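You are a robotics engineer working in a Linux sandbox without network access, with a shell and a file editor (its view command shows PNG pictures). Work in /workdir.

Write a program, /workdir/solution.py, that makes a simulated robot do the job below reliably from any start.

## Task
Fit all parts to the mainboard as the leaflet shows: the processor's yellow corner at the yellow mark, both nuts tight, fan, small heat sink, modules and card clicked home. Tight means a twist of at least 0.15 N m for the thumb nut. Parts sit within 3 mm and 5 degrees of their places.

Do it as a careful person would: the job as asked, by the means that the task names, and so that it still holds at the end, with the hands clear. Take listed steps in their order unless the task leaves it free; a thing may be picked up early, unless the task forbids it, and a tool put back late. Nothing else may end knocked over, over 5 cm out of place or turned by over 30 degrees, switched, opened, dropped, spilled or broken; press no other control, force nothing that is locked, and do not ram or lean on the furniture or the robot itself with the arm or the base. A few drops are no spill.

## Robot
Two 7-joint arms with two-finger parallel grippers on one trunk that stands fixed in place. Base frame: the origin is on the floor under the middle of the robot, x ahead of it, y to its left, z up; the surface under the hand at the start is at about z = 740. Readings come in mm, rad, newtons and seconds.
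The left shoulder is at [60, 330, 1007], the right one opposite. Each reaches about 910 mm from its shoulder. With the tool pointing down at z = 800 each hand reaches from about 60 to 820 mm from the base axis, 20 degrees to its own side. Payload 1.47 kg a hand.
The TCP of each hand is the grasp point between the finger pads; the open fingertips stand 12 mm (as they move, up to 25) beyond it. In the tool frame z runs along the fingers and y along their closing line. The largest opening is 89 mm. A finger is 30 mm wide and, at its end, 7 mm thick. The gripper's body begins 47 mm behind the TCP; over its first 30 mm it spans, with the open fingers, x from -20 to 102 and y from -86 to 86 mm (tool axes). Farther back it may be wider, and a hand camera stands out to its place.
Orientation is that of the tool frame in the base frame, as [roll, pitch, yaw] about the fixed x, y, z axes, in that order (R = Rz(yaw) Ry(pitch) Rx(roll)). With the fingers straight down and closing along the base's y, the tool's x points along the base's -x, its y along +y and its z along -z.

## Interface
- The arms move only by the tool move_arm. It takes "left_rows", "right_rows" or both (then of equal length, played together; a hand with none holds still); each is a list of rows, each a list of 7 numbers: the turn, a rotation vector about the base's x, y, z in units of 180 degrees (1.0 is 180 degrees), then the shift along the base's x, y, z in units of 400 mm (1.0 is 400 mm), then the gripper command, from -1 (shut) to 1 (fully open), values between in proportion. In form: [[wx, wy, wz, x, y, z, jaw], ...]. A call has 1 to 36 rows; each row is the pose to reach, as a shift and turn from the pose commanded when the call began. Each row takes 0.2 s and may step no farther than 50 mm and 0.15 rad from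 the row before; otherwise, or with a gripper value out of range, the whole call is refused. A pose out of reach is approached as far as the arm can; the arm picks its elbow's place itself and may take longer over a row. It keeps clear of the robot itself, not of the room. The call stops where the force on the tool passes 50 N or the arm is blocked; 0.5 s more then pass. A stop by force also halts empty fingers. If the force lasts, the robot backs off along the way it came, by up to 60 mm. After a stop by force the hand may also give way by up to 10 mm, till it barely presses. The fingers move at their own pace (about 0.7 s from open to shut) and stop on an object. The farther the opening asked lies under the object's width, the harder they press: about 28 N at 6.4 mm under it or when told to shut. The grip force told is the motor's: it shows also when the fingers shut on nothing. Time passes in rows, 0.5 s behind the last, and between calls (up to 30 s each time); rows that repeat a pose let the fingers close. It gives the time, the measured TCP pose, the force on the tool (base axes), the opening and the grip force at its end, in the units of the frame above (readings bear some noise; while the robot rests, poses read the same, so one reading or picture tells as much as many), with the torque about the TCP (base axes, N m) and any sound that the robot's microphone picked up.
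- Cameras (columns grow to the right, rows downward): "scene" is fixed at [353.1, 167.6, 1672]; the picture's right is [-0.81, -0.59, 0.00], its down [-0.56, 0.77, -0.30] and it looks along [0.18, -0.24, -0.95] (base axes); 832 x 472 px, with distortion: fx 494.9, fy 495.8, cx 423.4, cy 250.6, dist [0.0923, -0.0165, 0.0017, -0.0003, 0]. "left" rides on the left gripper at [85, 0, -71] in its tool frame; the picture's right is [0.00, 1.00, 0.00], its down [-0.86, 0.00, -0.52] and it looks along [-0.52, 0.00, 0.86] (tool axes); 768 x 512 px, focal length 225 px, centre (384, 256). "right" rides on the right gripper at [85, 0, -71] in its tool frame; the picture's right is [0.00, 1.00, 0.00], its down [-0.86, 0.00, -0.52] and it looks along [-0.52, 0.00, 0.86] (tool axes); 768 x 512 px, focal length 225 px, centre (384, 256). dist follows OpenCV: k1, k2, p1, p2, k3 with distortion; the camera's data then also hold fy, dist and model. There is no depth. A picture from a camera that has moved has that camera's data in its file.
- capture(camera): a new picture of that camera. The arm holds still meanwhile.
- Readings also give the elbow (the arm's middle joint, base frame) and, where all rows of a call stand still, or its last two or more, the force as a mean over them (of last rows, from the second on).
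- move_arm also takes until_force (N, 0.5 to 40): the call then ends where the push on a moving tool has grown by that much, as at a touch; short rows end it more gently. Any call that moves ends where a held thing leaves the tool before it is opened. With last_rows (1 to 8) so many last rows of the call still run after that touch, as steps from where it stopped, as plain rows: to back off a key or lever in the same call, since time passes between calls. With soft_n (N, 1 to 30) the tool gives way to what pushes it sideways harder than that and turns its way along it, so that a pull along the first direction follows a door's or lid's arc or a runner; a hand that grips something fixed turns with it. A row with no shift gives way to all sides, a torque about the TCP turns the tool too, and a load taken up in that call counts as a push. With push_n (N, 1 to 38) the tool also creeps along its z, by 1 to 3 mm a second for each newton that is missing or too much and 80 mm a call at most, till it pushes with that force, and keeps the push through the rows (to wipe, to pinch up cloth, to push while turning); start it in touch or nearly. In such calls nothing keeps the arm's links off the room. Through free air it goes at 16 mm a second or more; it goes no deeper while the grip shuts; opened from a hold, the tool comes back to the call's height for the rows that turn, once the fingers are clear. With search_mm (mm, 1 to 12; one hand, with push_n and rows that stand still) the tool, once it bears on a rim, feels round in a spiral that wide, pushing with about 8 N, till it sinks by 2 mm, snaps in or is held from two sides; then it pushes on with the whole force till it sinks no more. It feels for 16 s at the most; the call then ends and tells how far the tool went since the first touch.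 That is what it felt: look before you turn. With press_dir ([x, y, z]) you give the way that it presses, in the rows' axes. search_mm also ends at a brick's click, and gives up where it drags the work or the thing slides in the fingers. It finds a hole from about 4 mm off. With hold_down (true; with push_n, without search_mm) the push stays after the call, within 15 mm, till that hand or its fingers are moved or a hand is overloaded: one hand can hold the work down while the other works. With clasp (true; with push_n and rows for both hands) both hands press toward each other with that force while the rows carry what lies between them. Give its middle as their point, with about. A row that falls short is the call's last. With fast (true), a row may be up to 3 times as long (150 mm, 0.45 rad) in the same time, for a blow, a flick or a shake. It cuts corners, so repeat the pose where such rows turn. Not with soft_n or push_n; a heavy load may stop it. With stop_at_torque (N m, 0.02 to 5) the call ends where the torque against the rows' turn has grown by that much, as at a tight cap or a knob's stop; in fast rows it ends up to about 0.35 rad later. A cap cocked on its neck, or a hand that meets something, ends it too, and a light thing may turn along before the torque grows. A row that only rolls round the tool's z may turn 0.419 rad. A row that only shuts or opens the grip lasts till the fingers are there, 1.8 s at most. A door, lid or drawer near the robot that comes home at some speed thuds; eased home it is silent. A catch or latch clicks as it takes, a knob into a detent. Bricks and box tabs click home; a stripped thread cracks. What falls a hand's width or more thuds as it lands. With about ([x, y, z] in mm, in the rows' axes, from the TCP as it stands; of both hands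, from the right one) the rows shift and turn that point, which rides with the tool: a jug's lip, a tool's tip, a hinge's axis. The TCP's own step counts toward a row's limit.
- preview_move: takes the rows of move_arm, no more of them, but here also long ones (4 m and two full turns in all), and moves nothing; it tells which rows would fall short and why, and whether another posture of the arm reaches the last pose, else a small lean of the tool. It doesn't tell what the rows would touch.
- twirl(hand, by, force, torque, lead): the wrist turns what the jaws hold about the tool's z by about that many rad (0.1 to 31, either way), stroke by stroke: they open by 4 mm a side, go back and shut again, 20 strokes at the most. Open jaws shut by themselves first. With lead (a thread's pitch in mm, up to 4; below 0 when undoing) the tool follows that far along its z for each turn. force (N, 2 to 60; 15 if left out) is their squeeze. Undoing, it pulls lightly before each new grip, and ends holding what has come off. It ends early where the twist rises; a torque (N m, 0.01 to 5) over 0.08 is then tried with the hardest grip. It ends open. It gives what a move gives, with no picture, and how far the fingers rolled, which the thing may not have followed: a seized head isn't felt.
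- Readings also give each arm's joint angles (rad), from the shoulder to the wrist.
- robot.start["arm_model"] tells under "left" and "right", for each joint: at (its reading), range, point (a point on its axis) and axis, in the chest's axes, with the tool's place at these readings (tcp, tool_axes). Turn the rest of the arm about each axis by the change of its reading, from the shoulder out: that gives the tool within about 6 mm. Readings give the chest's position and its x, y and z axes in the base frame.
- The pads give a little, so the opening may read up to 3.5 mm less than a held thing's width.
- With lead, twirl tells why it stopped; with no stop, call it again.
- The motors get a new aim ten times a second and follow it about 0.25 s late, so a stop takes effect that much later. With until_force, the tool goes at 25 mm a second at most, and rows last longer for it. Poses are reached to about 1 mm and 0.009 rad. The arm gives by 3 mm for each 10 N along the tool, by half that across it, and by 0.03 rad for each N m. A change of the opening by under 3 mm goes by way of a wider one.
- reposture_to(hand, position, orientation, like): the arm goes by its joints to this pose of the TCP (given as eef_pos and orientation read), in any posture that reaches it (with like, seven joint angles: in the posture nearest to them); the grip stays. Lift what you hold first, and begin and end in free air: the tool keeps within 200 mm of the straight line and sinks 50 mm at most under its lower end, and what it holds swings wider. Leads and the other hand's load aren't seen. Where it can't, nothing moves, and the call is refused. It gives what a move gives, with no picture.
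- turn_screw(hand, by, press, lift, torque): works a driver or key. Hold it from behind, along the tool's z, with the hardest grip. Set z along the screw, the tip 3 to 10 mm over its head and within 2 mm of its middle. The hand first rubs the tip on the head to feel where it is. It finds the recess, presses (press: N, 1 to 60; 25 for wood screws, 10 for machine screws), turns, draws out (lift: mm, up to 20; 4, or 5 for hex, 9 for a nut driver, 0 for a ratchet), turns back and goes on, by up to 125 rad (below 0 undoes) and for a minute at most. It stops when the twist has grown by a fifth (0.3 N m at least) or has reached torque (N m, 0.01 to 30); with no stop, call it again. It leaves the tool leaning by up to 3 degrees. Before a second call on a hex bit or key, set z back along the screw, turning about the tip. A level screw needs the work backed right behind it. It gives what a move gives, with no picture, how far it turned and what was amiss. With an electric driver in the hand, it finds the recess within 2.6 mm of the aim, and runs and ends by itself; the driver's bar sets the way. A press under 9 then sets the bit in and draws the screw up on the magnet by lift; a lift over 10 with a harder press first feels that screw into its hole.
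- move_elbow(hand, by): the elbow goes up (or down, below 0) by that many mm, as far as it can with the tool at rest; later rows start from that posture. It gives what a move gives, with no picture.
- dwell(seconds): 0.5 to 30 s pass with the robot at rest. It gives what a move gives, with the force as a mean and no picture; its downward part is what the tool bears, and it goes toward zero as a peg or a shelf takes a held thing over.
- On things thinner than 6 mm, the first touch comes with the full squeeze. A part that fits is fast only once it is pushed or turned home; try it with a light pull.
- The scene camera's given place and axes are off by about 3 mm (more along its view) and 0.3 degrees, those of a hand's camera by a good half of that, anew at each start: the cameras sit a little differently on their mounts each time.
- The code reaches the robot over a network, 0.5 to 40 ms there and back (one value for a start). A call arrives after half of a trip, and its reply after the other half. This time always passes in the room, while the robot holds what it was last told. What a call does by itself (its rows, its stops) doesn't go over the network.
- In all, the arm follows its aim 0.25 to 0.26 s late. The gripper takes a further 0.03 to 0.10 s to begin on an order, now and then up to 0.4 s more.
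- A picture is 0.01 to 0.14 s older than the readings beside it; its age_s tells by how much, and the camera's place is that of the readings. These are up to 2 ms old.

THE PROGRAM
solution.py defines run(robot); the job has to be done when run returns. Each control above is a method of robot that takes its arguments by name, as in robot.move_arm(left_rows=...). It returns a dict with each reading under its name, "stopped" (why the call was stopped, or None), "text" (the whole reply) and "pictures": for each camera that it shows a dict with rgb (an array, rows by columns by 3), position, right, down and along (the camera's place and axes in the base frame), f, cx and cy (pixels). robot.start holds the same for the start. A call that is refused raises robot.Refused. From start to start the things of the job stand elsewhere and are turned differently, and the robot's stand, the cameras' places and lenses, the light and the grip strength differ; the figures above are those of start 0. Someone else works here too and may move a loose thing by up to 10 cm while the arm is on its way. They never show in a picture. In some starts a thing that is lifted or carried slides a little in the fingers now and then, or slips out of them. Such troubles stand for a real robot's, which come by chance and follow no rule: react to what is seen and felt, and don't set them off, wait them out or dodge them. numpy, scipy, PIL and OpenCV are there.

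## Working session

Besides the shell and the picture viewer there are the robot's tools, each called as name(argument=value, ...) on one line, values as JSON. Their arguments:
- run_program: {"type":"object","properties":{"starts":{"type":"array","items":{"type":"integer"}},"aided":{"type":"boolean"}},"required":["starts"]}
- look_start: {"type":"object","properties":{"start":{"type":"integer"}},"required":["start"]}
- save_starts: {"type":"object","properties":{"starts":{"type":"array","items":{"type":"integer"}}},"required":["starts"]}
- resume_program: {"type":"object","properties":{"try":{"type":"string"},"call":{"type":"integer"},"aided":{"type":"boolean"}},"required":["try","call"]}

Start 0 reads:
time: 0.0
left_eef_pos: [492.9, 205.9, 995.6]
left_orientation: [3.142, 0.002, -3.14]
left_ft_force: [0.8, 0.3, 0.1]
left_torque: [-0.01, 0.0, 0.0]
left_gripper_width: 89.0
left_finger_force: 0.1
left_joint angles: [1.737, -0.398, -1.29, 2.033, -0.403, 1.248, -2.539]
left_elbow: [125.2, 418.1, 1279.8]
right_eef_pos: [416.9, -200.9, 1055.6]
right_orientation: [-3.141, 0.002, -3.141]
right_ft_force: [-0.9, -0.3, 0.3]
right_torque: [0.0, -0.02, 0.01]
right_gripper_width: 88.6
right_finger_force: 0.1
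right_joint angles: [1.407, -0.555, -0.82, 2.108, -0.4, 1.443, -2.421]
right_elbow: [76.8, -459.2, 1276.8]
chest position: [-0.2, 0.1, 1007.0]
chest axes: [[1.0, 0.0004, 0.0], [-0.0004, 1.0, 0.0], [0.0, 0.0, 1.0]]
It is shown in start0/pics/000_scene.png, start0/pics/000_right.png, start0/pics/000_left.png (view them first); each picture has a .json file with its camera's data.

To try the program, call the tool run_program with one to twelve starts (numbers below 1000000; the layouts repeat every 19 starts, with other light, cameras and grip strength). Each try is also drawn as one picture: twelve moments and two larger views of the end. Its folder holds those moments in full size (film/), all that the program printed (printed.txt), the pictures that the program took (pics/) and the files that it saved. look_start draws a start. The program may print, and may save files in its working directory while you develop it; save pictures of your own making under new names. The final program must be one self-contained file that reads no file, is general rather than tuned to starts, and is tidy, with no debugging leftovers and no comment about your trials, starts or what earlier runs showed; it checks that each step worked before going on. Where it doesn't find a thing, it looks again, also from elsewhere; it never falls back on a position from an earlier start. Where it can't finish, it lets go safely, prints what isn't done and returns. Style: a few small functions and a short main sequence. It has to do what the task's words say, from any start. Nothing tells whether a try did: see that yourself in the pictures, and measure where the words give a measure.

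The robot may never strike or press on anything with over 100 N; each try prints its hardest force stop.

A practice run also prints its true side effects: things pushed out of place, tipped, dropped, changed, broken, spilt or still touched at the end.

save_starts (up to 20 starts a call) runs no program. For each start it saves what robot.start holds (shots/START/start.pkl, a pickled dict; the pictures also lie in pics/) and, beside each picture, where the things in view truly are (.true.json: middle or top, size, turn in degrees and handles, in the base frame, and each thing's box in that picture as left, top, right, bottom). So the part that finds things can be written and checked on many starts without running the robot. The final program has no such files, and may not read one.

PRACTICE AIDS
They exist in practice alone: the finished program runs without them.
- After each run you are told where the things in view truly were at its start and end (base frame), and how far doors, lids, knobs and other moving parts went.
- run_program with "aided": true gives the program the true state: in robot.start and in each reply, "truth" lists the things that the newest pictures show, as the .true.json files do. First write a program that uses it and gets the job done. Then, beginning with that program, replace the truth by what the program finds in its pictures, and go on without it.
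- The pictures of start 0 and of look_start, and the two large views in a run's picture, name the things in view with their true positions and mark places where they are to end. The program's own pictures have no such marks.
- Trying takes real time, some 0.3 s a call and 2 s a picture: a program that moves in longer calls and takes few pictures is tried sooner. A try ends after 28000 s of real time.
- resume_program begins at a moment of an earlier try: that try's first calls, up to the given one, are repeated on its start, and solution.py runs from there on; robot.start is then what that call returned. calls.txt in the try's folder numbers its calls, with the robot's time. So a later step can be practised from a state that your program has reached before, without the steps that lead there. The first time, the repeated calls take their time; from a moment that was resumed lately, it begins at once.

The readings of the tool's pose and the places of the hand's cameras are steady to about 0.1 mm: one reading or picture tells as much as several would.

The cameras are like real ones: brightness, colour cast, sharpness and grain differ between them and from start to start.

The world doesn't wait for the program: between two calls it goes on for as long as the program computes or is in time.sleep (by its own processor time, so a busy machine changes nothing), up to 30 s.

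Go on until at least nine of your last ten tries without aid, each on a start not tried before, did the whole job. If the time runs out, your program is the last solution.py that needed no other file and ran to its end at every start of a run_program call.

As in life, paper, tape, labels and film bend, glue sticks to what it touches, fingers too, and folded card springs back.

```bash
cd /workdir; ls -laR . | head -50; cat start0/pics/*.json; nproc; free -g; python3 -c "import cv2, numpy, scipy, sys; print(cv2.__version__, numpy.__version__, scipy.__version__, sys.version)"
```

```text
.:
total 16
drwxr-xr-x  4 agent agent 4096 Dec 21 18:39 .
drwxr-xr-x 22 root  root  4096 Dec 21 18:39 ..
drwxr-xr-x  2 agent agent 4096 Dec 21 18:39 pics
drwxr-xr-x  3 agent agent 4096 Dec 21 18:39 start0

./pics:
total 8
drwxr-xr-x 2 agent agent 4096 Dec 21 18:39 .
drwxr-xr-x 4 agent agent 4096 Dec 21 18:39 ..

./start0:
total 12
drwxr-xr-x 3 agent agent 4096 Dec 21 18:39 .
drwxr-xr-x 4 agent agent 4096 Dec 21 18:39 ..
drwxr-xr-x 2 agent agent 4096 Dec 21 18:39 pics

./start0/pics:
total 1584
drwxr-xr-x 2 agent agent   4096 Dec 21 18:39 .
drwxr-xr-x 3 agent agent   4096 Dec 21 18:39 ..
-rw-r--r-- 1 agent agent    194 Jan  1  1970 000_left.json
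-rw-r--r-- 1 agent agent 527905 Jan  1  1970 000_left.png
-rw-r--r-- 1 agent agent    193 Jan  1  1970 000_right.json
-rw-r--r-- 1 agent agent 540154 Jan  1  1970 000_right.png
-rw-r--r-- 1 agent agent    276 Jan  1  1970 000_scene.json
-rw-r--r-- 1 agent agent 529761 Jan  1  1970 000_scene.png
{"position": [406.8, 206.7, 1066.4], "right": [-0.0018, 1.0, -0.0005], "down": [0.8543, 0.0019, 0.5197], "along": [0.5197, 0.0006, -0.8543], "f": 224.7, "cx": 384.0, "cy": 256.0, "age_s": 0.037}{"position": [331.4, -201.0, 1127.2], "right": [-0.0008, 1.0, -0.0007], "down": [0.8547, 0.001, 0.519], "along": [0.519, -0.0003, -0.8547], "f": 224.7, "cx": 384.0, "cy": 256.0, "age_s": 0.039}{"position": [353.1, 167.6, 1672.0], "right": [-0.8095, -0.5871, 0.0], "down": [-0.5603, 0.7726, -0.2987], "along": [0.1754, -0.2418, -0.9544], "f": 494.9, "cx": 423.4, "cy": 250.6, "fy": 495.8, "dist": [0.0923, -0.0165, 0.0017, -0.0003, 0], "model": "radial", "age_s": 0.028}2
               total        used        free      shared  buff/cache   available
Mem:               3           0           3           0           0           3
Swap:              0           0           0
4.12.0 2.3.5 1.16.1 3.13.15 (main, Aug  5 2026, 12:25:43) [GCC 15.3.0]
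```

View /workdir/start0/pics/000_scene.png

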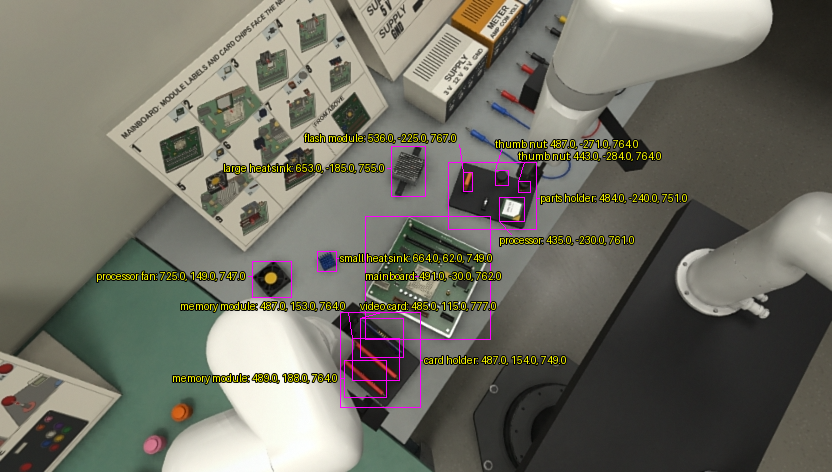

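View /workdir/start0/pics/000_left.png

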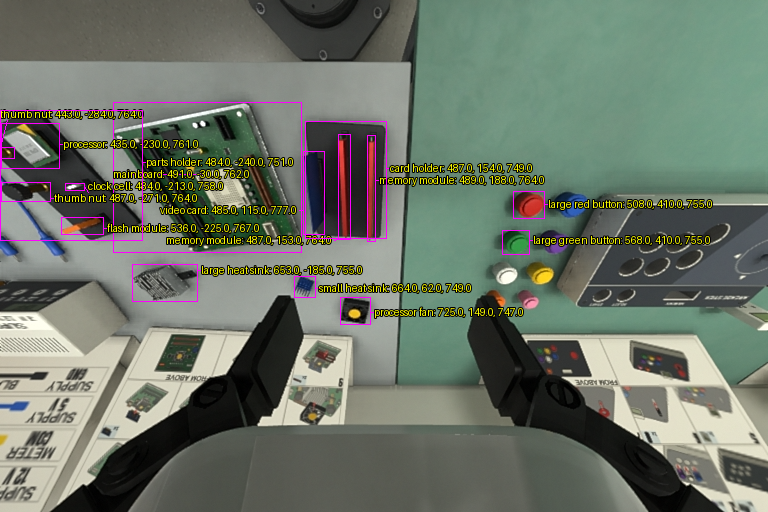

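View /workdir/start0/pics/000_right.png

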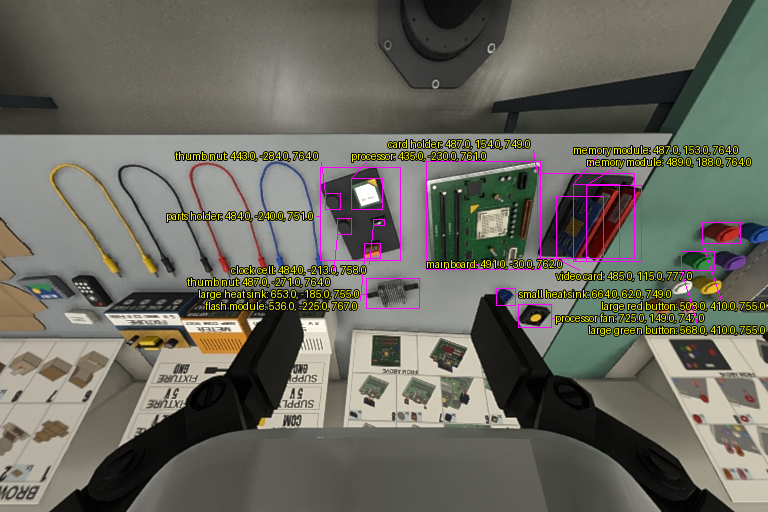

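save_starts(starts=[0,1,2,3,4,5,6,7,8,9,10,11,12,13,14,15,16,17,18])

```text
shots/0: start.pkl, pics/000_scene.true.json, pics/000_right.true.json, pics/000_left.true.json
shots/1: start.pkl, pics/000_scene.true.json, pics/000_right.true.json, pics/000_left.true.json
shots/2: start.pkl, pics/000_scene.true.json, pics/000_right.true.json, pics/000_left.true.json
shots/3: start.pkl, pics/000_scene.true.json, pics/000_right.true.json, pics/000_left.true.json
shots/4: start.pkl, pics/000_scene.true.json, pics/000_right.true.json, pics/000_left.true.json
shots/5: start.pkl, pics/000_scene.true.json, pics/000_right.true.json, pics/000_left.true.json
shots/6: start.pkl, pics/000_scene.true.json, pics/000_right.true.json, pics/000_left.true.json
shots/7: start.pkl, pics/000_scene.true.json, pics/000_right.true.json, pics/000_left.true.json
shots/8: start.pkl, pics/000_scene.true.json, pics/000_right.true.json, pics/000_left.true.json
shots/9: start.pkl, pics/000_scene.true.json, pics/000_right.true.json, pics/000_left.true.json
shots/10: start.pkl, pics/000_scene.true.json, pics/000_right.true.json, pics/000_left.true.json
shots/11: start.pkl, pics/000_scene.true.json, pics/000_right.true.json, pics/000_left.true.json
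shots/12: start.pkl, pics/000_scene.true.json, pics/000_right.true.json, pics/000_left.true.json
shots/13: start.pkl, pics/000_scene.true.json, pics/000_right.true.json, pics/000_left.true.json
shots/14: start.pkl, pics/000_scene.true.json, pics/000_right.true.json, pics/000_left.true.json
shots/15: start.pkl, pics/000_scene.true.json, pics/000_right.true.json, pics/000_left.true.json
shots/16: start.pkl, pics/000_scene.true.json, pics/000_right.true.json, pics/000_left.true.json
shots/17: start.pkl, pics/000_scene.true.json, pics/000_right.true.json, pics/000_left.true.json
shots/18: start.pkl, pics/000_scene.true.json, pics/000_right.true.json, pics/000_left.true.json
```

```bash
cd /workdir; ls shots/0 shots/0/pics; cat shots/0/pics/000_scene.true.json; echo; python3 -c "
import pickle
d=pickle.load(open('shots/0/start.pkl','rb'))
for k,v in d.items():
    if k=='pictures':
        for c,p in v.items(): print(c,{a:(b if a!='rgb' else b.shape) for a,b in p.items()})
    else: print(k,repr(v))
"
```

```text
shots/0:
pics
start.pkl

shots/0/pics:
000_left.json
000_left.png
000_left.true.json
000_right.json
000_right.png
000_right.true.json
000_scene.json
000_scene.png
000_scene.true.json
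{"time_s": 0.0, "things": [{"name": "mainboard", "centre": [491.0, -30.0, 762.0], "size": [180.0, 180.0, 45.0], "yaw": 9.0, "tilt": 0, "foot_top_z": [740.0, 785.0], "box": [365, 216, 490, 339]}, {"name": "processor", "centre": [435.0, -230.0, 761.0], "size": [40.0, 40.0, 7.0], "yaw": -73.0, "tilt": 0, "foot_top_z": [758.0, 765.0], "box": [499, 197, 524, 221]}, {"name": "large heat sink", "centre": [653.0, -185.0, 755.0], "size": [116.0, 52.0, 31.0], "yaw": -75.0, "tilt": 0, "foot_top_z": [740.0, 771.0], "box": [391, 146, 425, 196]}, {"name": "clock cell", "centre": [484.0, -213.0, 758.0], "size": [20.0, 3.0, 20.0], "yaw": -73.0, "tilt": 0, "foot_top_z": [748.0, 768.0]}, {"name": "thumb nut", "centre": [443.0, -284.0, 764.0], "size": [22.0, 22.0, 33.0], "yaw": -73.0, "tilt": 0, "foot_top_z": [748.0, 781.0], "box": [518, 181, 530, 192]}, {"name": "thumb nut", "centre": [487.0, -271.0, 764.0], "size": [22.0, 22.0, 33.0], "yaw": -73.0, "tilt": 0, "foot_top_z": [748.0, 781.0], "box": [495, 170, 508, 185]}, {"name": "processor fan", "centre": [725.0, 149.0, 747.0], "size": [50.0, 50.0, 15.0], "yaw": -12.0, "tilt": 0, "foot_top_z": [740.0, 755.0], "box": [252, 261, 291, 297]}, {"name": "small heat sink", "centre": [664.0, 62.0, 749.0], "size": [26.0, 26.0, 18.0], "yaw": 154.0, "tilt": 0, "foot_top_z": [740.0, 758.0], "box": [317, 251, 336, 271]}, {"name": "flash module", "centre": [536.0, -225.0, 767.0], "size": [28.0, 7.0, 38.0], "yaw": -73.0, "tilt": 0, "foot_top_z": [748.0, 786.0], "box": [463, 172, 472, 191]}, {"name": "video card", "centre": [485.0, 115.0, 777.0], "size": [92.0, 6.0, 58.0], "yaw": -3.0, "tilt": 2, "foot_top_z": [748.0, 806.0], "box": [360, 318, 403, 357]}, {"name": "memory module", "centre": [489.0, 188.0, 764.0], "size": [133.0, 6.0, 32.0], "yaw": -3.0, "tilt":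 2, "foot_top_z": [748.0, 780.0], "box": [344, 360, 386, 397]}, {"name": "memory module", "centre": [487.0, 153.0, 764.0], "size": [133.0, 6.0, 32.0], "yaw": -3.0, "tilt": 2, "foot_top_z": [748.0, 780.0], "box": [352, 338, 399, 380]}, {"name": "card holder", "centre": [487.0, 154.0, 749.0], "size": [100.0, 156.0, 19.0], "yaw": -93.0, "tilt": 0, "foot_top_z": [740.0, 759.0], "box": [340, 312, 420, 407]}, {"name": "large red button", "centre": [508.0, 410.0, 755.0], "size": [33.0, 33.0, 30.0], "yaw": -90.0, "tilt": 0, "foot_top_z": [740.0, 770.0]}, {"name": "parts holder", "centre": [484.0, -240.0, 751.0], "size": [100.0, 156.0, 22.0], "yaw": -73.0, "tilt": 0, "foot_top_z": [740.0, 762.0], "box": [448, 162, 536, 229]}, {"name": "large green button", "centre": [568.0, 410.0, 755.0], "size": [33.0, 33.0, 30.0], "yaw": -90.0, "tilt": 0, "foot_top_z": [740.0, 770.0]}]}
stopped None
text 'time: 0.0\nleft_eef_pos: [492.9, 205.9, 995.6]\nleft_orientation: [3.142, 0.002, -3.14]\nleft_ft_force: [0.8, 0.3, 0.1]\nleft_torque: [-0.01, 0.0, 0.0]\nleft_gripper_width: 89.0\nleft_finger_force: 0.1\nleft_joint angles: [1.737, -0.398, -1.29, 2.033, -0.403, 1.248, -2.539]\nleft_elbow: [125.2, 418.1, 1279.8]\nright_eef_pos: [416.9, -200.9, 1055.6]\nright_orientation: [-3.141, 0.002, -3.141]\nright_ft_force: [-0.9, -0.3, 0.3]\nright_torque: [0.0, -0.02, 0.01]\nright_gripper_width: 88.6\nright_finger_force: 0.1\nright_joint angles: [1.407, -0.555, -0.82, 2.108, -0.4, 1.443, -2.421]\nright_elbow: [76.8, -459.2, 1276.8]\nchest position: [-0.2, 0.1, 1007.0]\nchest axes: [[1.0, 0.0004, 0.0], [-0.0004, 1.0, 0.0], [0.0, 0.0, 1.0]]'
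time 0.0
left_eef_pos [492.9, 205.9, 995.6]
left_orientation [3.142, 0.002, -3.14]
left_ft_force [0.8, 0.3, 0.1]
left_torque [-0.01, 0.0, 0.0]
left_gripper_width 89.0
left_finger_force 0.1
left_joint angles [1.737, -0.398, -1.29, 2.033, -0.403, 1.248, -2.539]
left_elbow [125.2, 418.1, 1279.8]
right_eef_pos [416.9, -200.9, 1055.6]
right_orientation [-3.141, 0.002, -3.141]
right_ft_force [-0.9, -0.3, 0.3]
right_torque [0.0, -0.02, 0.01]
right_gripper_width 88.6
right_finger_force 0.1
right_joint angles [1.407, -0.555, -0.82, 2.108, -0.4, 1.443, -2.421]
right_elbow [76.8, -459.2, 1276.8]
chest position [-0.2, 0.1, 1007.0]
chest axes [[1.0, 0.0004, 0.0], [-0.0004, 1.0, 0.0], [0.0, 0.0, 1.0]]
scene {'position': array([ 353.1,  167.6, 1672. ]), 'right': array([-0.8095, -0.5871,  0.    ]), 'down': array([-0.5603,  0.7726, -0.2987]), 'along': array([ 0.1754, -0.2418, -0.9544]), 'f': 494.9, 'cx': 423.4, 'cy': 250.6, 'fy': 495.8, 'dist': array([ 0.0923, -0.0165,  0.0017, -0.0003,  0.    ]), 'model': 'radial', 'age_s': 0.028, 'rgb': (472, 832, 3)}
right {'position': array([ 331.4, -201. , 1127.2]), 'right': array([-8.e-04,  1.e+00, -7.e-04]), 'down': array([0.8547, 0.001 , 0.519 ]), 'along': array([ 5.190e-01, -3.000e-04, -8.547e-01]), 'f': 224.7, 'cx': 384.0, 'cy': 256.0, 'age_s': 0.039, 'rgb': (512, 768, 3)}
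left {'position': array([ 406.8,  206.7, 1066.4]), 'right': array([-1.8e-03,  1.0e+00, -5.0e-04]), 'down': array([0.8543, 0.0019, 0.5197]), 'along': array([ 5.197e-01,  6.000e-04, -8.543e-01]), 'f': 224.7, 'cx': 384.0, 'cy': 256.0, 'age_s': 0.037, 'rgb': (512, 768, 3)}
arm_model {'left': {'at': [1.73643, -0.39741, -1.29067, 2.03296, -0.40387, 1.24861, -2.53876], 'range': [[-3.05433, 3.05433], [-2.02458, 2.05949], [-3.05433, 3.05433], [-0.05236, 3.15905], [-3.05433, 3.05433], [-1.65806, 3.10669], [-3.05433, 3.05433]], 'point': [[60.0, 330.0, 0.0], [60.0, 330.0, 0.0], [78.7, 441.8, 270.2], [126.2, 420.3, 275.8], [429.9, 248.7, 235.4], [429.9, 248.7, 235.4], [492.7, 205.6, 138.5]], 'axis': [[0.0, 0.0, -1.0], [0.9863, -0.1648, 0.0], [-0.0638, -0.3817, -0.9221], [0.4188, 0.8284, -0.3719], [-0.7823, 0.5371, 0.3154], [0.5663, 0.8242, 0.001], [-0.0017, -0.0001, 1.0]], 'slides': [False, False, False, False, False, False, False], 'tcp': [493.0, 205.7, -11.3], 'tool_axes': [[-1.0, -0.0009, -0.0017], [-0.0009, 1.0, 0.0001], [0.0017, 0.0001, -1.0]]}, 'right': {'at': [1.40621, -0.55554, -0.82013, 2.10801, -0.40003, 1.44409, -2.42077], 'range': [[-3.05433, 3.05433], [-2.02458, 2.05949], [-3.05433, 3.05433], [-0.05236, 3.15905], [-3.05433, 3.05433], [-1.65806, 3.10669], [-3.05433, 3.05433]], 'point': [[60.0, -330.0, 0.0], [60.0, -330.0, 0.0], [34.7, -482.4, 248.9], [77.5, -458.7, 267.8], [359.5, -251.3, 295.6], [359.5, -251.3, 295.6], [416.7, -201.1, 198.6]], 'axis': [[0.0, 0.0, 1.0], [-0.9865, 0.1639, 0.0], [-0.0864, -0.5203, 0.8496], [-0.5711, 0.7246, 0.3857], [0.7455, 0.6545, -0.1257], [-0.6599, 0.7514, -0.0008], [0.001, -0.0002, -1.0]], 'slides': [False, False, False, False, False, False, False], 'tcp': [416.8, -201.2, 48.8], 'tool_axes': [[-1.0, 0.0001, -0.001], [0.0001, 1.0, -0.0002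], [0.001, -0.0002, -1.0]]}}
```

```bash
cd /workdir; python3 -c "
import json,pickle
for s in range(19):
    th={}
    for c in ['scene','left','right']:
        for t in json.load(open(f'shots/{s}/pics/000_{c}.true.json'))['things']:
            th[(t['name'],tuple(t['centre']))]=t
    d=pickle.load(open(f'shots/{s}/start.pkl','rb'))
    print('==',s,d['left_eef_pos'],d['right_eef_pos'],d['left_orientation'],d['right_orientation'],d['pictures']['scene']['position'],d['pictures']['left']['f'],d['pictures']['right']['f'], d['chest position'])
    for k in sorted(th):
        t=th[k]; print('   ',t['name'],t['centre'],t['size'],t['yaw'],t['tilt'])
" > /tmp/layouts.txt; head -70 /tmp/layouts.txt; grep -E '==|mainboard|holder' /tmp/layouts.txt
```

```text
== 0 [492.9, 205.9, 995.6] [416.9, -200.9, 1055.6] [3.142, 0.002, -3.14] [-3.141, 0.002, -3.141] [ 353.1  167.6 1672. ] 224.7 224.7 [-0.2, 0.1, 1007.0]
    card holder [487.0, 154.0, 749.0] [100.0, 156.0, 19.0] -93.0 0
    clock cell [484.0, -213.0, 758.0] [20.0, 3.0, 20.0] -73.0 0
    flash module [536.0, -225.0, 767.0] [28.0, 7.0, 38.0] -73.0 0
    large green button [568.0, 410.0, 755.0] [33.0, 33.0, 30.0] -90.0 0
    large heat sink [653.0, -185.0, 755.0] [116.0, 52.0, 31.0] -75.0 0
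    large red button [508.0, 410.0, 755.0] [33.0, 33.0, 30.0] -90.0 0
    mainboard [491.0, -30.0, 762.0] [180.0, 180.0, 45.0] 9.0 0
    memory module [487.0, 153.0, 764.0] [133.0, 6.0, 32.0] -3.0 2
    memory module [489.0, 188.0, 764.0] [133.0, 6.0, 32.0] -3.0 2
    parts holder [484.0, -240.0, 751.0] [100.0, 156.0, 22.0] -73.0 0
    processor [435.0, -230.0, 761.0] [40.0, 40.0, 7.0] -73.0 0
    processor fan [725.0, 149.0, 747.0] [50.0, 50.0, 15.0] -12.0 0
    small heat sink [664.0, 62.0, 749.0] [26.0, 26.0, 18.0] 154.0 0
    thumb nut [443.0, -284.0, 764.0] [22.0, 22.0, 33.0] -73.0 0
    thumb nut [487.0, -271.0, 764.0] [22.0, 22.0, 33.0] -73.0 0
    video card [485.0, 115.0, 777.0] [92.0, 6.0, 58.0] -3.0 2
== 1 [415.4, 204.1, 1073.3] [444.2, -129.2, 988.0] [3.142, 0.0, -3.142] [-3.142, 0.0, -3.141] [ 416.3 -313.6 1689.9] 224.7 224.7 [-0.1, 0.1, 1007.0]
== 0 [492.9, 205.9, 995.6] [416.9, -200.9, 1055.6] [3.142, 0.002, -3.14] [-3.141, 0.002, -3.141] [ 353.1  167.6 1672. ] 224.7 224.7 [-0.2, 0.1, 1007.0]
    card holder [487.0, 154.0, 749.0] [100.0, 156.0, 19.0] -93.0 0
    mainboard [491.0, -30.0, 762.0] [180.0, 180.0, 45.0] 9.0 0
    parts holder [484.0, -240.0, 751.0] [100.0, 156.0, 22.0] -73.0 0
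== 1 [415.4, 204.1, 1073.3] [444.2, -129.2, 988.0] [3.142, 0.0, -3.142] [-3.142, 0.0, -3.141] [ 416.3 -313.6 1689.9] 224.7 224.7 [-0.1, 0.1, 1007.0]Traceback (most recent call last):
  File "<string>", line 11, in <module>
    t=th[k]; print('   ',t['name'],t['centre'],t['size'],t['yaw'],t['tilt'])
                                               ~^^^^^^^^
KeyError: 'size'
```

```bash
cd /workdir; python3 -c "
from PIL import Image
W=Image.new('RGB',(832*2,472*3))
for i,s in enumerate(range(1,7)):
    W.paste(Image.open(f'shots/{s}/pics/000_scene.png'),(832*(i%2),472*(i//2)))
W.save('/tmp/m.png')
im=Image.open('shots/0/pics/000_scene.png').crop((100,0,420,260)).resize((1280,1040),Image.LANCZOS); im.save('/tmp/l.png')
"
```

```text
(no output)
```

View /tmp/m.png

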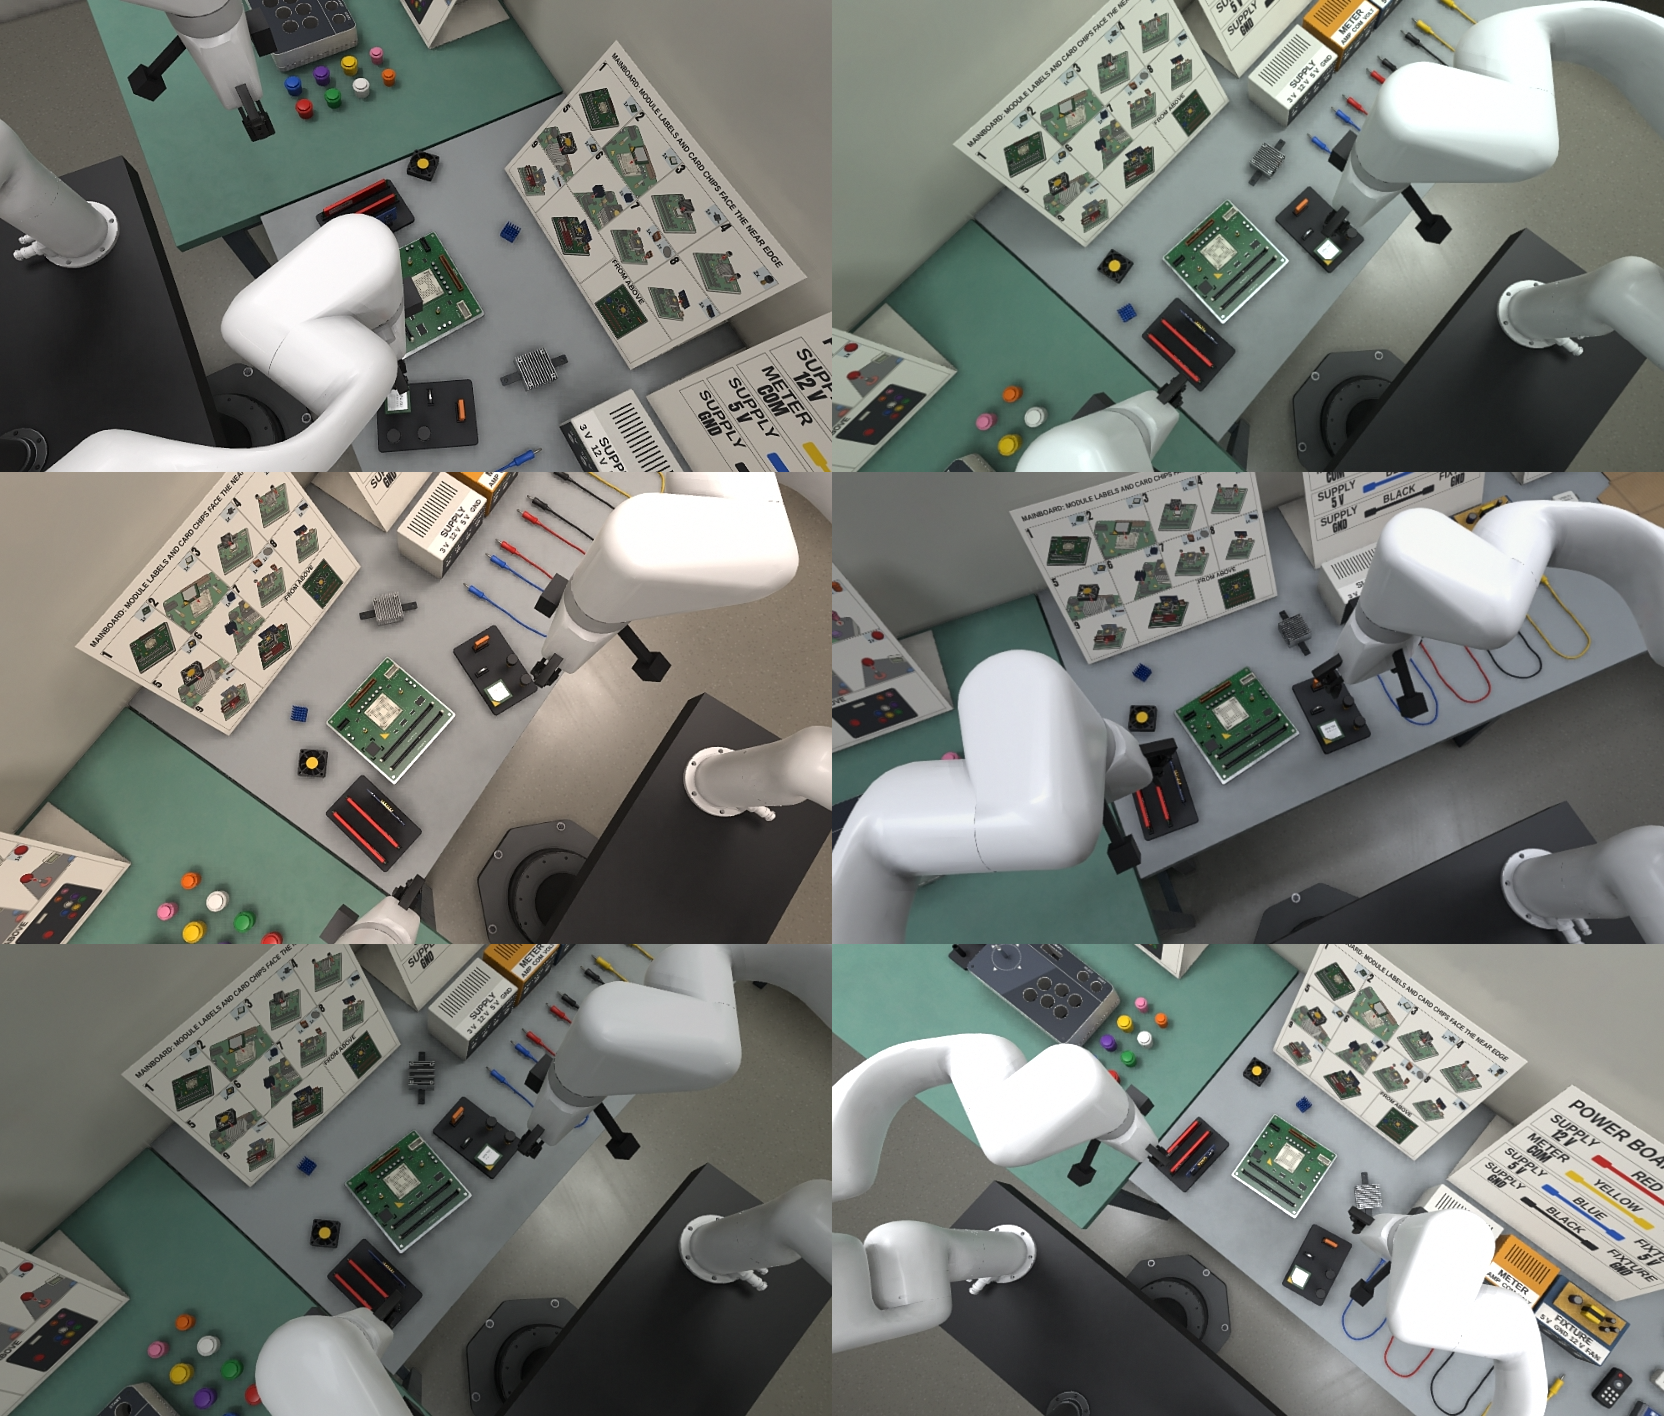

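View /tmp/l.png

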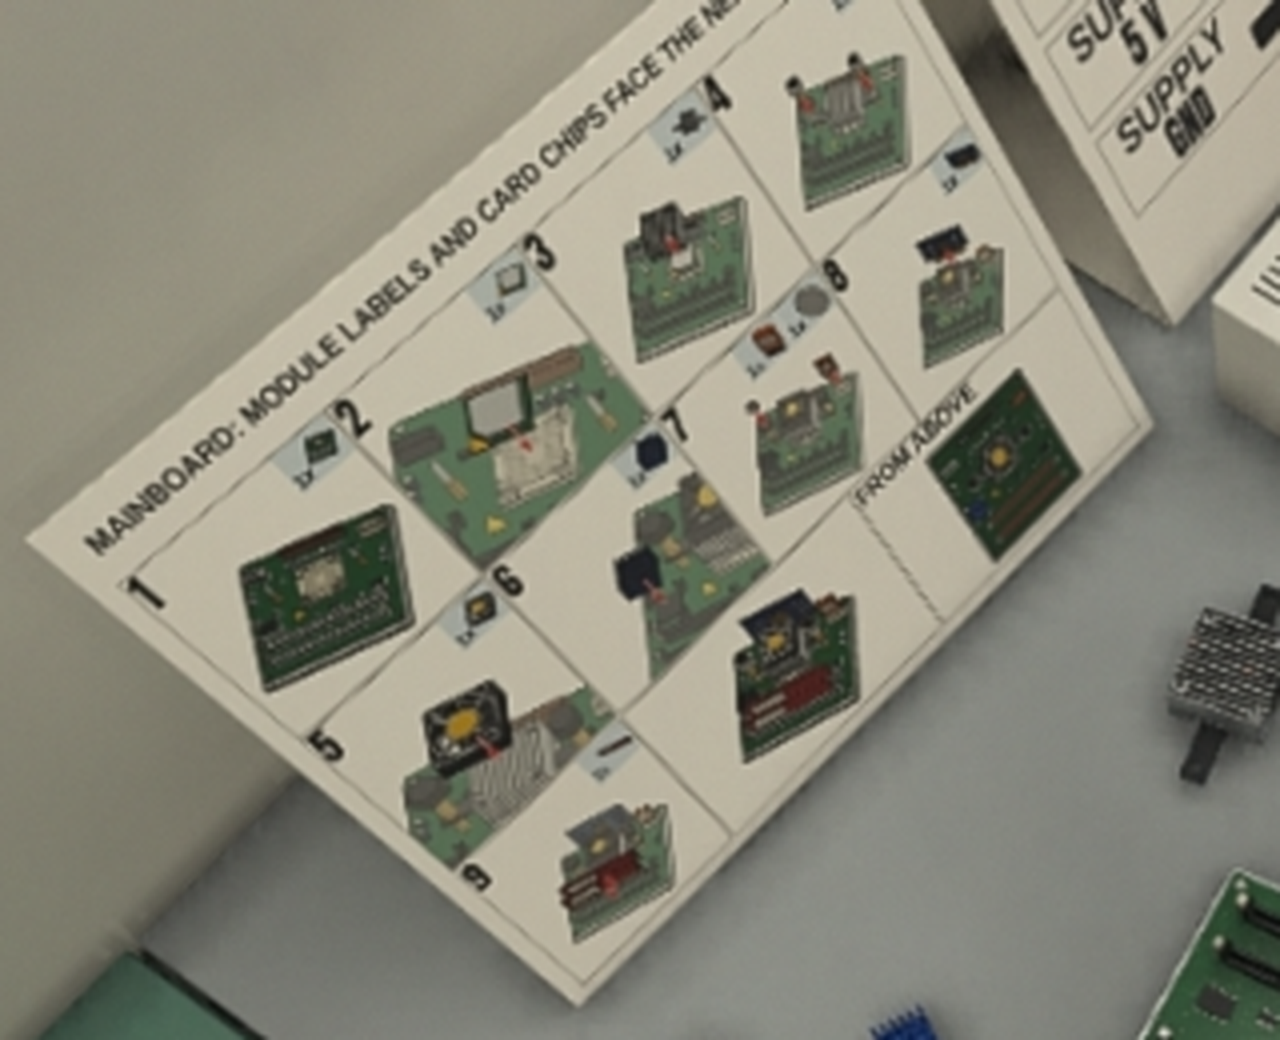

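```bash
cd /workdir; python3 -c "
import json,pickle
for s in range(19):
    th={}
    for c in ['scene','left','right']:
        for t in json.load(open(f'shots/{s}/pics/000_{c}.true.json'))['things']:
            if 'centre' not in t: print('??',t); continue
            k=(t['name'],tuple(t['centre']))
            if k not in th or 'size' in t: th[k]=t
    d=pickle.load(open(f'shots/{s}/start.pkl','rb'))
    print('==',s,d['left_eef_pos'],d['right_eef_pos'],d['pictures']['scene']['position'],d['pictures']['left']['f'],d['pictures']['right']['f'], d['chest position'])
    for k in sorted(th):
        t=th[k]; print('   ',t['name'],t['centre'],t.get('size'),t.get('yaw'),t.get('tilt'), {a:b for a,b in t.items() if a not in ('name','centre','size','yaw','tilt','box','foot_top_z')} or '')
" > /tmp/layouts.txt; sed -n 18,60p /tmp/layouts.txt; for n in == mainboard 'card holder' 'parts holder' 'large heat' 'small heat' 'fan'; do grep -E "$n" /tmp/layouts.txt; done
```

```text
== 1 [415.4, 204.1, 1073.3] [444.2, -129.2, 988.0] [ 416.3 -313.6 1689.9] 224.7 224.7 [-0.1, 0.1, 1007.0]
    blue lead [467.0, -373.0, 742.0] None None None {'corners': [[403.0, -346.0, 742.0], [397.0, -393.0, 742.0], [559.0, -412.0, 746.0], [559.0, -334.0, 746.0]], 'top_z': 746.0}
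    blue plug [590.0, -334.0, 746.0] [12.0, 12.0, 47.0] -90.0 90 
    card holder [522.0, 147.0, 749.0] [100.0, 156.0, 19.0] -85.0 0 
    clock cell [491.0, -192.0, 758.0] [20.0, 3.0, 20.0] -111.0 0 
    flash module [524.0, -233.0, 767.0] [28.0, 7.0, 38.0] -111.0 0 
    large heat sink [664.0, -225.0, 755.0] [116.0, 52.0, 31.0] -6.0 0 
    mainboard [541.0, -25.0, 762.0] [180.0, 180.0, 45.0] -87.0 0 
    memory module [519.0, 181.0, 764.0] [133.0, 6.0, 32.0] 5.0 2 
    memory module [522.0, 146.0, 764.0] [133.0, 6.0, 32.0] 5.0 2 
    parts holder [474.0, -214.0, 751.0] [100.0, 156.0, 22.0] -111.0 0 
    processor [442.0, -175.0, 761.0] [40.0, 40.0, 7.0] -111.0 0 
    processor fan [665.0, 201.0, 747.0] [50.0, 50.0, 15.0] -135.0 0 
    small heat sink [748.0, 7.0, 749.0] [26.0, 26.0, 18.0] 121.0 0 
    thumb nut [415.0, -223.0, 764.0] [22.0, 22.0, 33.0] -111.0 0 
    thumb nut [457.0, -239.0, 764.0] [22.0, 22.0, 33.0] -111.0 0 
    video card [526.0, 109.0, 777.0] [92.0, 6.0, 58.0] 5.0 2 
== 2 [445.6, 230.7, 1054.7] [429.2, -173.1, 1063.2] [ 395.7   74.1 1725. ] 224.7 224.7 [0.0, 0.0, 1006.8]
    card holder [510.0, 141.0, 749.0] [100.0, 156.0, 19.0] -90.0 0 
    clock cell [476.0, -170.0, 758.0] [20.0, 3.0, 20.0] -95.0 0 
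    flash module [519.0, -199.0, 767.0] [28.0, 7.0, 38.0] -95.0 0 
    large green button [568.0, 410.0, 755.0] [33.0, 33.0, 30.0] -90.0 0 
    large heat sink [636.0, -233.0, 755.0] [116.0, 52.0, 31.0] -84.0 0 
    large red button [508.0, 410.0, 755.0] [33.0, 33.0, 30.0] -90.0 0 
    mainboard [565.0, -25.0, 762.0] [180.0, 180.0, 45.0] -95.0 0 
    memory module [510.0, 141.0, 764.0] [133.0, 6.0, 32.0] 0.0 2 
    memory module [510.0, 176.0, 764.0] [133.0, 6.0, 32.0] 0.0 2 
    parts holder [465.0, -195.0, 751.0] [100.0, 156.0, 22.0] -95.0 0 
    processor [424.0, -167.0, 761.0] [40.0, 40.0, 7.0] -95.0 0 
    processor fan [717.0, 125.0, 747.0] [50.0, 50.0, 15.0] -82.0 0 
    small heat sink [637.0, 175.0, 749.0] [26.0, 26.0, 18.0] 163.0 0 
    thumb nut [411.0, -220.0, 764.0] [22.0, 22.0, 33.0] -95.0 0 
    thumb nut [457.0, -224.0, 764.0] [22.0, 22.0, 33.0] -95.0 0 
    video card [509.0, 103.0, 777.0] [92.0, 6.0, 58.0] 0.0 2 
== 3 [425.7, 181.6, 1048.9] [439.6, -246.7, 1073.4] [ 456.8   40.7 1740.4] 224.7 224.7 [0.1, -0.1, 1007.1]
    blue lead [518.0, -423.0, 742.0] None None None {'corners': [[453.0, -396.0, 742.0], [447.0, -443.0, 742.0], [609.0, -462.0, 746.0], [609.0, -384.0, 746.0]], 'top_z': 746.0}
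    card holder [534.0, 99.0, 749.0] [100.0, 156.0, 19.0] -98.0 0 
    clock cell [530.0, -252.0, 758.0] [20.0, 3.0, 20.0] -113.0 0 
    flash module [562.0, -294.0, 767.0] [28.0, 7.0, 38.0] -113.0 0 
    large heat sink [754.0, -252.0, 755.0] [116.0, 52.0, 31.0] 47.0 0 
    large red button [558.0, 360.0, 755.0] [33.0, 33.0, 30.0] -90.0 0 
    mainboard [622.0, -76.0, 762.0] [180.0, 180.0, 45.0] -96.0 0 
    memory module [534.0, 99.0, 764.0] [133.0, 6.0, 32.0] -8.0 2 
== 0 [492.9, 205.9, 995.6] [416.9, -200.9, 1055.6] [ 353.1  167.6 1672. ] 224.7 224.7 [-0.2, 0.1, 1007.0]
== 1 [415.4, 204.1, 1073.3] [444.2, -129.2, 988.0] [ 416.3 -313.6 1689.9] 224.7 224.7 [-0.1, 0.1, 1007.0]
== 2 [445.6, 230.7, 1054.7] [429.2, -173.1, 1063.2] [ 395.7   74.1 1725. ] 224.7 224.7 [0.0, 0.0, 1006.8]
== 3 [425.7, 181.6, 1048.9] [439.6, -246.7, 1073.4] [ 456.8   40.7 1740.4] 224.7 224.7 [0.1, -0.1, 1007.1]
== 4 [405.1, 223.7, 1069.6] [440.1, -143.7, 1010.8] [ 204.4  135.4 1664.9] 224.7 224.7 [-0.1, 0.0, 1006.9]
== 5 [410.9, 212.8, 1058.9] [418.9, -196.8, 1014.9] [ 373.1  133.8 1727.5] 224.7 224.7 [-0.0, 0.0, 1006.8]
== 6 [428.2, 175.1, 1006.3] [551.2, -257.8, 986.9] [ 417.3  -90.1 1719.2] 224.7 224.7 [-0.1, 0.1, 1006.9]
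== 7 [422.2, 190.1, 1032.9] [501.7, -245.3, 996.7] [ 387.5  -37.2 1709.4] 224.7 224.7 [0.1, 0.1, 1006.9]
== 8 [414.0, 207.0, 1022.2] [447.5, -118.1, 1035.2] [ 346.8   35.7 1684.9] 224.7 224.7 [0.0, -0.2, 1007.0]
== 9 [422.0, 189.3, 1018.5] [428.4, -175.3, 1013.3] [ 447.2  238.9 1676.6] 224.7 224.7 [0.2, -0.1, 1006.7]
== 10 [448.7, 305.2, 1079.7] [480.6, -127.6, 996.1] [ 292.7  176.8 1649.1] 224.7 224.7 [-0.1, 0.0, 1007.0]
== 11 [488.5, 216.0, 1002.7] [497.5, -268.0, 994.7] [ 365.9    4.  1765.4] 224.7 224.7 [0.0, 0.1, 1007.0]
== 12 [436.7, 153.9, 1052.2] [484.9, -223.9, 1004.7] [ 360.7  -70.  1723.4] 224.7 224.7 [-0.1, 0.0, 1007.0]
== 13 [429.2, 173.6, 1073.9] [491.3, -152.6, 979.9] [ 199.7  601.  1323.1] 224.7 224.7 [-0.2, 0.0, 1007.1]
== 14 [412.0, 211.1, 1052.1] [451.0, -104.2, 1033.5] [ 203.9   -6.8 1678. ] 224.7 224.7 [0.0, 0.2, 1006.8]
== 15 [461.3, 227.0, 1030.7] [504.5, -174.6, 985.7] [ 309.5  157.7 1704.3] 224.7 224.7 [0.0, -0.1, 1007.1]
== 16 [540.6, 347.9, 992.3] [448.2, -114.9, 1047.6] [ 328.   257.8 1728.9] 224.7 224.7 [0.0, 0.0, 1007.1]
== 17 [500.9, 189.0, 979.9] [404.2, -225.4, 1031.0] [ 464.  -277.5 1703.8] 224.7 224.7 [-0.0, 0.0, 1006.8]
== 18 [441.1, 140.1, 997.1] [437.6, -150.7, 1021.5] [ 197.5 -591.4 1459.7] 224.7 224.7 [0.1, -0.0, 1007.0]
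    mainboard [491.0, -30.0, 762.0] [180.0, 180.0, 45.0] 9.0 0 
    mainboard [541.0, -25.0, 762.0] [180.0, 180.0, 45.0] -87.0 0 
    mainboard [565.0, -25.0, 762.0] [180.0, 180.0, 45.0] -95.0 0 
    mainboard [622.0, -76.0, 762.0] [180.0, 180.0, 45.0] -96.0 0 
    mainboard [544.0, 19.0, 762.0] [180.0, 180.0, 45.0] -80.0 0 
    mainboard [559.0, -33.0, 762.0] [180.0, 180.0, 45.0] -99.0 0 
    mainboard [600.0, -29.0, 762.0] [180.0, 180.0, 45.0] -86.0 0 
    mainboard [588.0, -36.0, 762.0] [180.0, 180.0, 45.0] -91.0 0 
    mainboard [662.0, 79.0, 762.0] [180.0, 180.0, 45.0] -92.0 0 
    mainboard [624.0, 24.0, 762.0] [180.0, 180.0, 45.0] -92.0 0 
    mainboard [597.0, 58.0, 762.0] [180.0, 180.0, 45.0] -86.0 0 
    mainboard [597.0, -83.0, 762.0] [180.0, 180.0, 45.0] -98.0 0 
    mainboard [566.0, -16.0, 762.0] [180.0, 180.0, 45.0] -90.0 0 
    mainboard [550.0, -37.0, 762.0] [180.0, 180.0, 45.0] -94.0 0 
    mainboard [582.0, 7.0, 762.0] [180.0, 180.0, 45.0] -89.0 0 
    mainboard [553.0, -38.0, 762.0] [180.0, 180.0, 45.0] -86.0 0 
    mainboard [589.0, 20.0, 762.0] [180.0, 180.0, 45.0] -95.0 0 
    mainboard [690.0, -32.0, 762.0] [180.0, 180.0, 45.0] -91.0 0 
    mainboard [561.0, -38.0, 762.0] [180.0, 180.0, 45.0] -91.0 0 
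    card holder [487.0, 154.0, 749.0] [100.0, 156.0, 19.0] -93.0 0 
    card holder [522.0, 147.0, 749.0] [100.0, 156.0, 19.0] -85.0 0 
    card holder [510.0, 141.0, 749.0] [100.0, 156.0, 19.0] -90.0 0 
    card holder [534.0, 99.0, 749.0] [100.0, 156.0, 19.0] -98.0 0 
    card holder [479.0, 200.0, 749.0] [100.0, 156.0, 19.0] -94.0 0 
    card holder [482.0, 143.0, 749.0] [100.0, 156.0, 19.0] -91.0 0 
    card holder [486.0, 156.0, 749.0] [100.0, 156.0, 19.0] -93.0 0 
    card holder [602.0, 256.0, 749.0] [100.0, 156.0, 19.0] -98.0 0 
    card holder [614.0, 214.0, 749.0] [100.0, 156.0, 19.0] -91.0 0 
    card holder [523.0, 143.0, 749.0] [100.0, 156.0, 19.0] -93.0 0 
    card holder [462.0, 144.0, 749.0] [100.0, 156.0, 19.0] -85.0 0 
    card holder [462.0, 192.0, 749.0] [100.0, 156.0, 19.0] -100.0 0 
    card holder [462.0, 128.0, 749.0] [100.0, 156.0, 19.0] -87.0 0 
    card holder [559.0, 138.0, 749.0] [100.0, 156.0, 19.0] -96.0 0 
    card holder [506.0, 143.0, 749.0] [100.0, 156.0, 19.0] -93.0 0 
    parts holder [484.0, -240.0, 751.0] [100.0, 156.0, 22.0] -73.0 0 
    parts holder [474.0, -214.0, 751.0] [100.0, 156.0, 22.0] -111.0 0 
    parts holder [465.0, -195.0, 751.0] [100.0, 156.0, 22.0] -95.0 0 
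    parts holder [513.0, -273.0, 751.0] [100.0, 156.0, 22.0] -113.0 0 
    parts holder [492.0, -161.0, 751.0] [100.0, 156.0, 22.0] -91.0 0 
    parts holder [529.0, -207.0, 751.0] [100.0, 156.0, 22.0] -88.0 0 
    parts holder [468.0, -225.0, 751.0] [100.0, 156.0, 22.0] -80.0 0 
    parts holder [486.0, -221.0, 751.0] [100.0, 156.0, 22.0] -98.0 0 
    parts holder [588.0, -106.0, 751.0] [100.0, 156.0, 22.0] -71.0 0 
    parts holder [545.0, -199.0, 751.0] [100.0, 156.0, 22.0] -97.0 0 
    parts holder [551.0, -114.0, 751.0] [100.0, 156.0, 22.0] -84.0 0 
    parts holder [464.0, -277.0, 751.0] [100.0, 156.0, 22.0] -96.0 0 
    parts holder [505.0, -190.0, 751.0] [100.0, 156.0, 22.0] -78.0 0 
    parts holder [546.0, -221.0, 751.0] [100.0, 156.0, 22.0] -82.0 0 
    parts holder [503.0, -166.0, 751.0] [100.0, 156.0, 22.0] -94.0 0 
    parts holder [460.0, -234.0, 751.0] [100.0, 156.0, 22.0] -108.0 0 
    parts holder [548.0, -231.0, 751.0] [100.0, 156.0, 22.0] -90.0 0 
    parts holder [504.0, -232.0, 751.0] [100.0, 156.0, 22.0] -70.0 0 
    large heat sink [653.0, -185.0, 755.0] [116.0, 52.0, 31.0] -75.0 0 
    large heat sink [664.0, -225.0, 755.0] [116.0, 52.0, 31.0] -6.0 0 
    large heat sink [636.0, -233.0, 755.0] [116.0, 52.0, 31.0] -84.0 0 
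    large heat sink [754.0, -252.0, 755.0] [116.0, 52.0, 31.0] 47.0 0 
    large heat sink [680.0, -174.0, 755.0] [116.0, 52.0, 31.0] 3.0 0 
    large heat sink [698.0, -228.0, 755.0] [116.0, 52.0, 31.0] 131.0 0 
    large heat sink [659.0, -221.0, 755.0] [116.0, 52.0, 31.0] -137.0 0 
    large heat sink [680.0, -213.0, 755.0] [116.0, 52.0, 31.0] 79.0 0 
    large heat sink [781.0, -75.0, 755.0] [116.0, 52.0, 31.0] -163.0 0 
    large heat sink [711.0, -166.0, 755.0] [116.0, 52.0, 31.0] 38.0 0 
    large heat sink [756.0, 6.0, 755.0] [116.0, 52.0, 31.0] 107.0 0 
    large heat sink [739.0, -269.0, 755.0] [116.0, 52.0, 31.0] -98.0 0 
    large heat sink [676.0, -200.0, 755.0] [116.0, 52.0, 31.0] -92.0 0 
    large heat sink [712.0, -212.0, 755.0] [116.0, 52.0, 31.0] 175.0 0 
    large heat sink [712.0, -128.0, 755.0] [116.0, 52.0, 31.0] -178.0 0 
    large heat sink [658.0, -251.0, 755.0] [116.0, 52.0, 31.0] -34.0 0 
    large heat sink [672.0, -196.0, 755.0] [116.0, 52.0, 31.0] 168.0 0 
    large heat sink [810.0, -224.0, 755.0] [116.0, 52.0, 31.0] 10.0 0 
    large heat sink [719.0, -234.0, 755.0] [116.0, 52.0, 31.0] -43.0 0 
    small heat sink [664.0, 62.0, 749.0] [26.0, 26.0, 18.0] 154.0 0 
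    small heat sink [748.0, 7.0, 749.0] [26.0, 26.0, 18.0] 121.0 0 
    small heat sink [637.0, 175.0, 749.0] [26.0, 26.0, 18.0] 163.0 0 
    small heat sink [770.0, 16.0, 749.0] [26.0, 26.0, 18.0] 117.0 0 
    small heat sink [721.0, 148.0, 749.0] [26.0, 26.0, 18.0] -57.0 0 
    small heat sink [738.0, 63.0, 749.0] [26.0, 26.0, 18.0] -83.0 0 
    small heat sink [741.0, 25.0, 749.0] [26.0, 26.0, 18.0] 78.0 0 
    small heat sink [657.0, 86.0, 749.0] [26.0, 26.0, 18.0] -74.0 0 
    small heat sink [723.0, 213.0, 749.0] [26.0, 26.0, 18.0] 179.0 0 
    small heat sink [791.0, -11.0, 749.0] [26.0, 26.0, 18.0] 158.0 0 
    small heat sink [783.0, 167.0, 749.0] [26.0, 26.0, 18.0] 2.0 0 
    small heat sink [753.0, -22.0, 749.0] [26.0, 26.0, 18.0] 71.0 0 
    small heat sink [736.0, 17.0, 749.0] [26.0, 26.0, 18.0] -45.0 0 
    small heat sink [605.0, 147.0, 749.0] [26.0, 26.0, 18.0] -134.0 0 
    small heat sink [737.0, 21.0, 749.0] [26.0, 26.0, 18.0] -42.0 0 
    small heat sink [689.0, 45.0, 749.0] [26.0, 26.0, 18.0] 43.0 0 
    small heat sink [618.0, 186.0, 749.0] [26.0, 26.0, 18.0] -164.0 0 
    small heat sink [831.0, 13.0, 749.0] [26.0, 26.0, 18.0] -109.0 0 
    small heat sink [638.0, 106.0, 749.0] [26.0, 26.0, 18.0] -59.0 0 
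    processor fan [725.0, 149.0, 747.0] [50.0, 50.0, 15.0] -12.0 0 
    processor fan [665.0, 201.0, 747.0] [50.0, 50.0, 15.0] -135.0 0 
    processor fan [717.0, 125.0, 747.0] [50.0, 50.0, 15.0] -82.0 0 
    processor fan [692.0, 77.0, 747.0] [50.0, 50.0, 15.0] -149.0 0 
    processor fan [627.0, 181.0, 747.0] [50.0, 50.0, 15.0] -25.0 0 
    processor fan [618.0, 135.0, 747.0] [50.0, 50.0, 15.0] 126.0 0 
    processor fan [734.0, 161.0, 747.0] [50.0, 50.0, 15.0] 95.0 0 
    processor fan [699.0, 161.0, 747.0] [50.0, 50.0, 15.0] -7.0 0 
    processor fan [788.0, 231.0, 747.0] [50.0, 50.0, 15.0] -162.0 0 
    processor fan [744.0, 211.0, 747.0] [50.0, 50.0, 15.0] 102.0 0 
    processor fan [771.0, 231.0, 747.0] [50.0, 50.0, 15.0] 26.0 0 
    processor fan [733.0, 116.0, 747.0] [50.0, 50.0, 15.0] 38.0 0 
    processor fan [732.0, 124.0, 747.0] [50.0, 50.0, 15.0] 153.0 0 
    processor fan [730.0, 156.0, 747.0] [50.0, 50.0, 15.0] 87.0 0 
    processor fan [630.0, 191.0, 747.0] [50.0, 50.0, 15.0] -52.0 0 
    processor fan [705.0, 161.0, 747.0] [50.0, 50.0, 15.0] 82.0 0 
    processor fan [682.0, 161.0, 747.0] [50.0, 50.0, 15.0] 79.0 0 
    processor fan [744.0, 121.0, 747.0] [50.0, 50.0, 15.0] -160.0 0 
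    processor fan [723.0, 146.0, 747.0] [50.0, 50.0, 15.0] 35.0 0 
```

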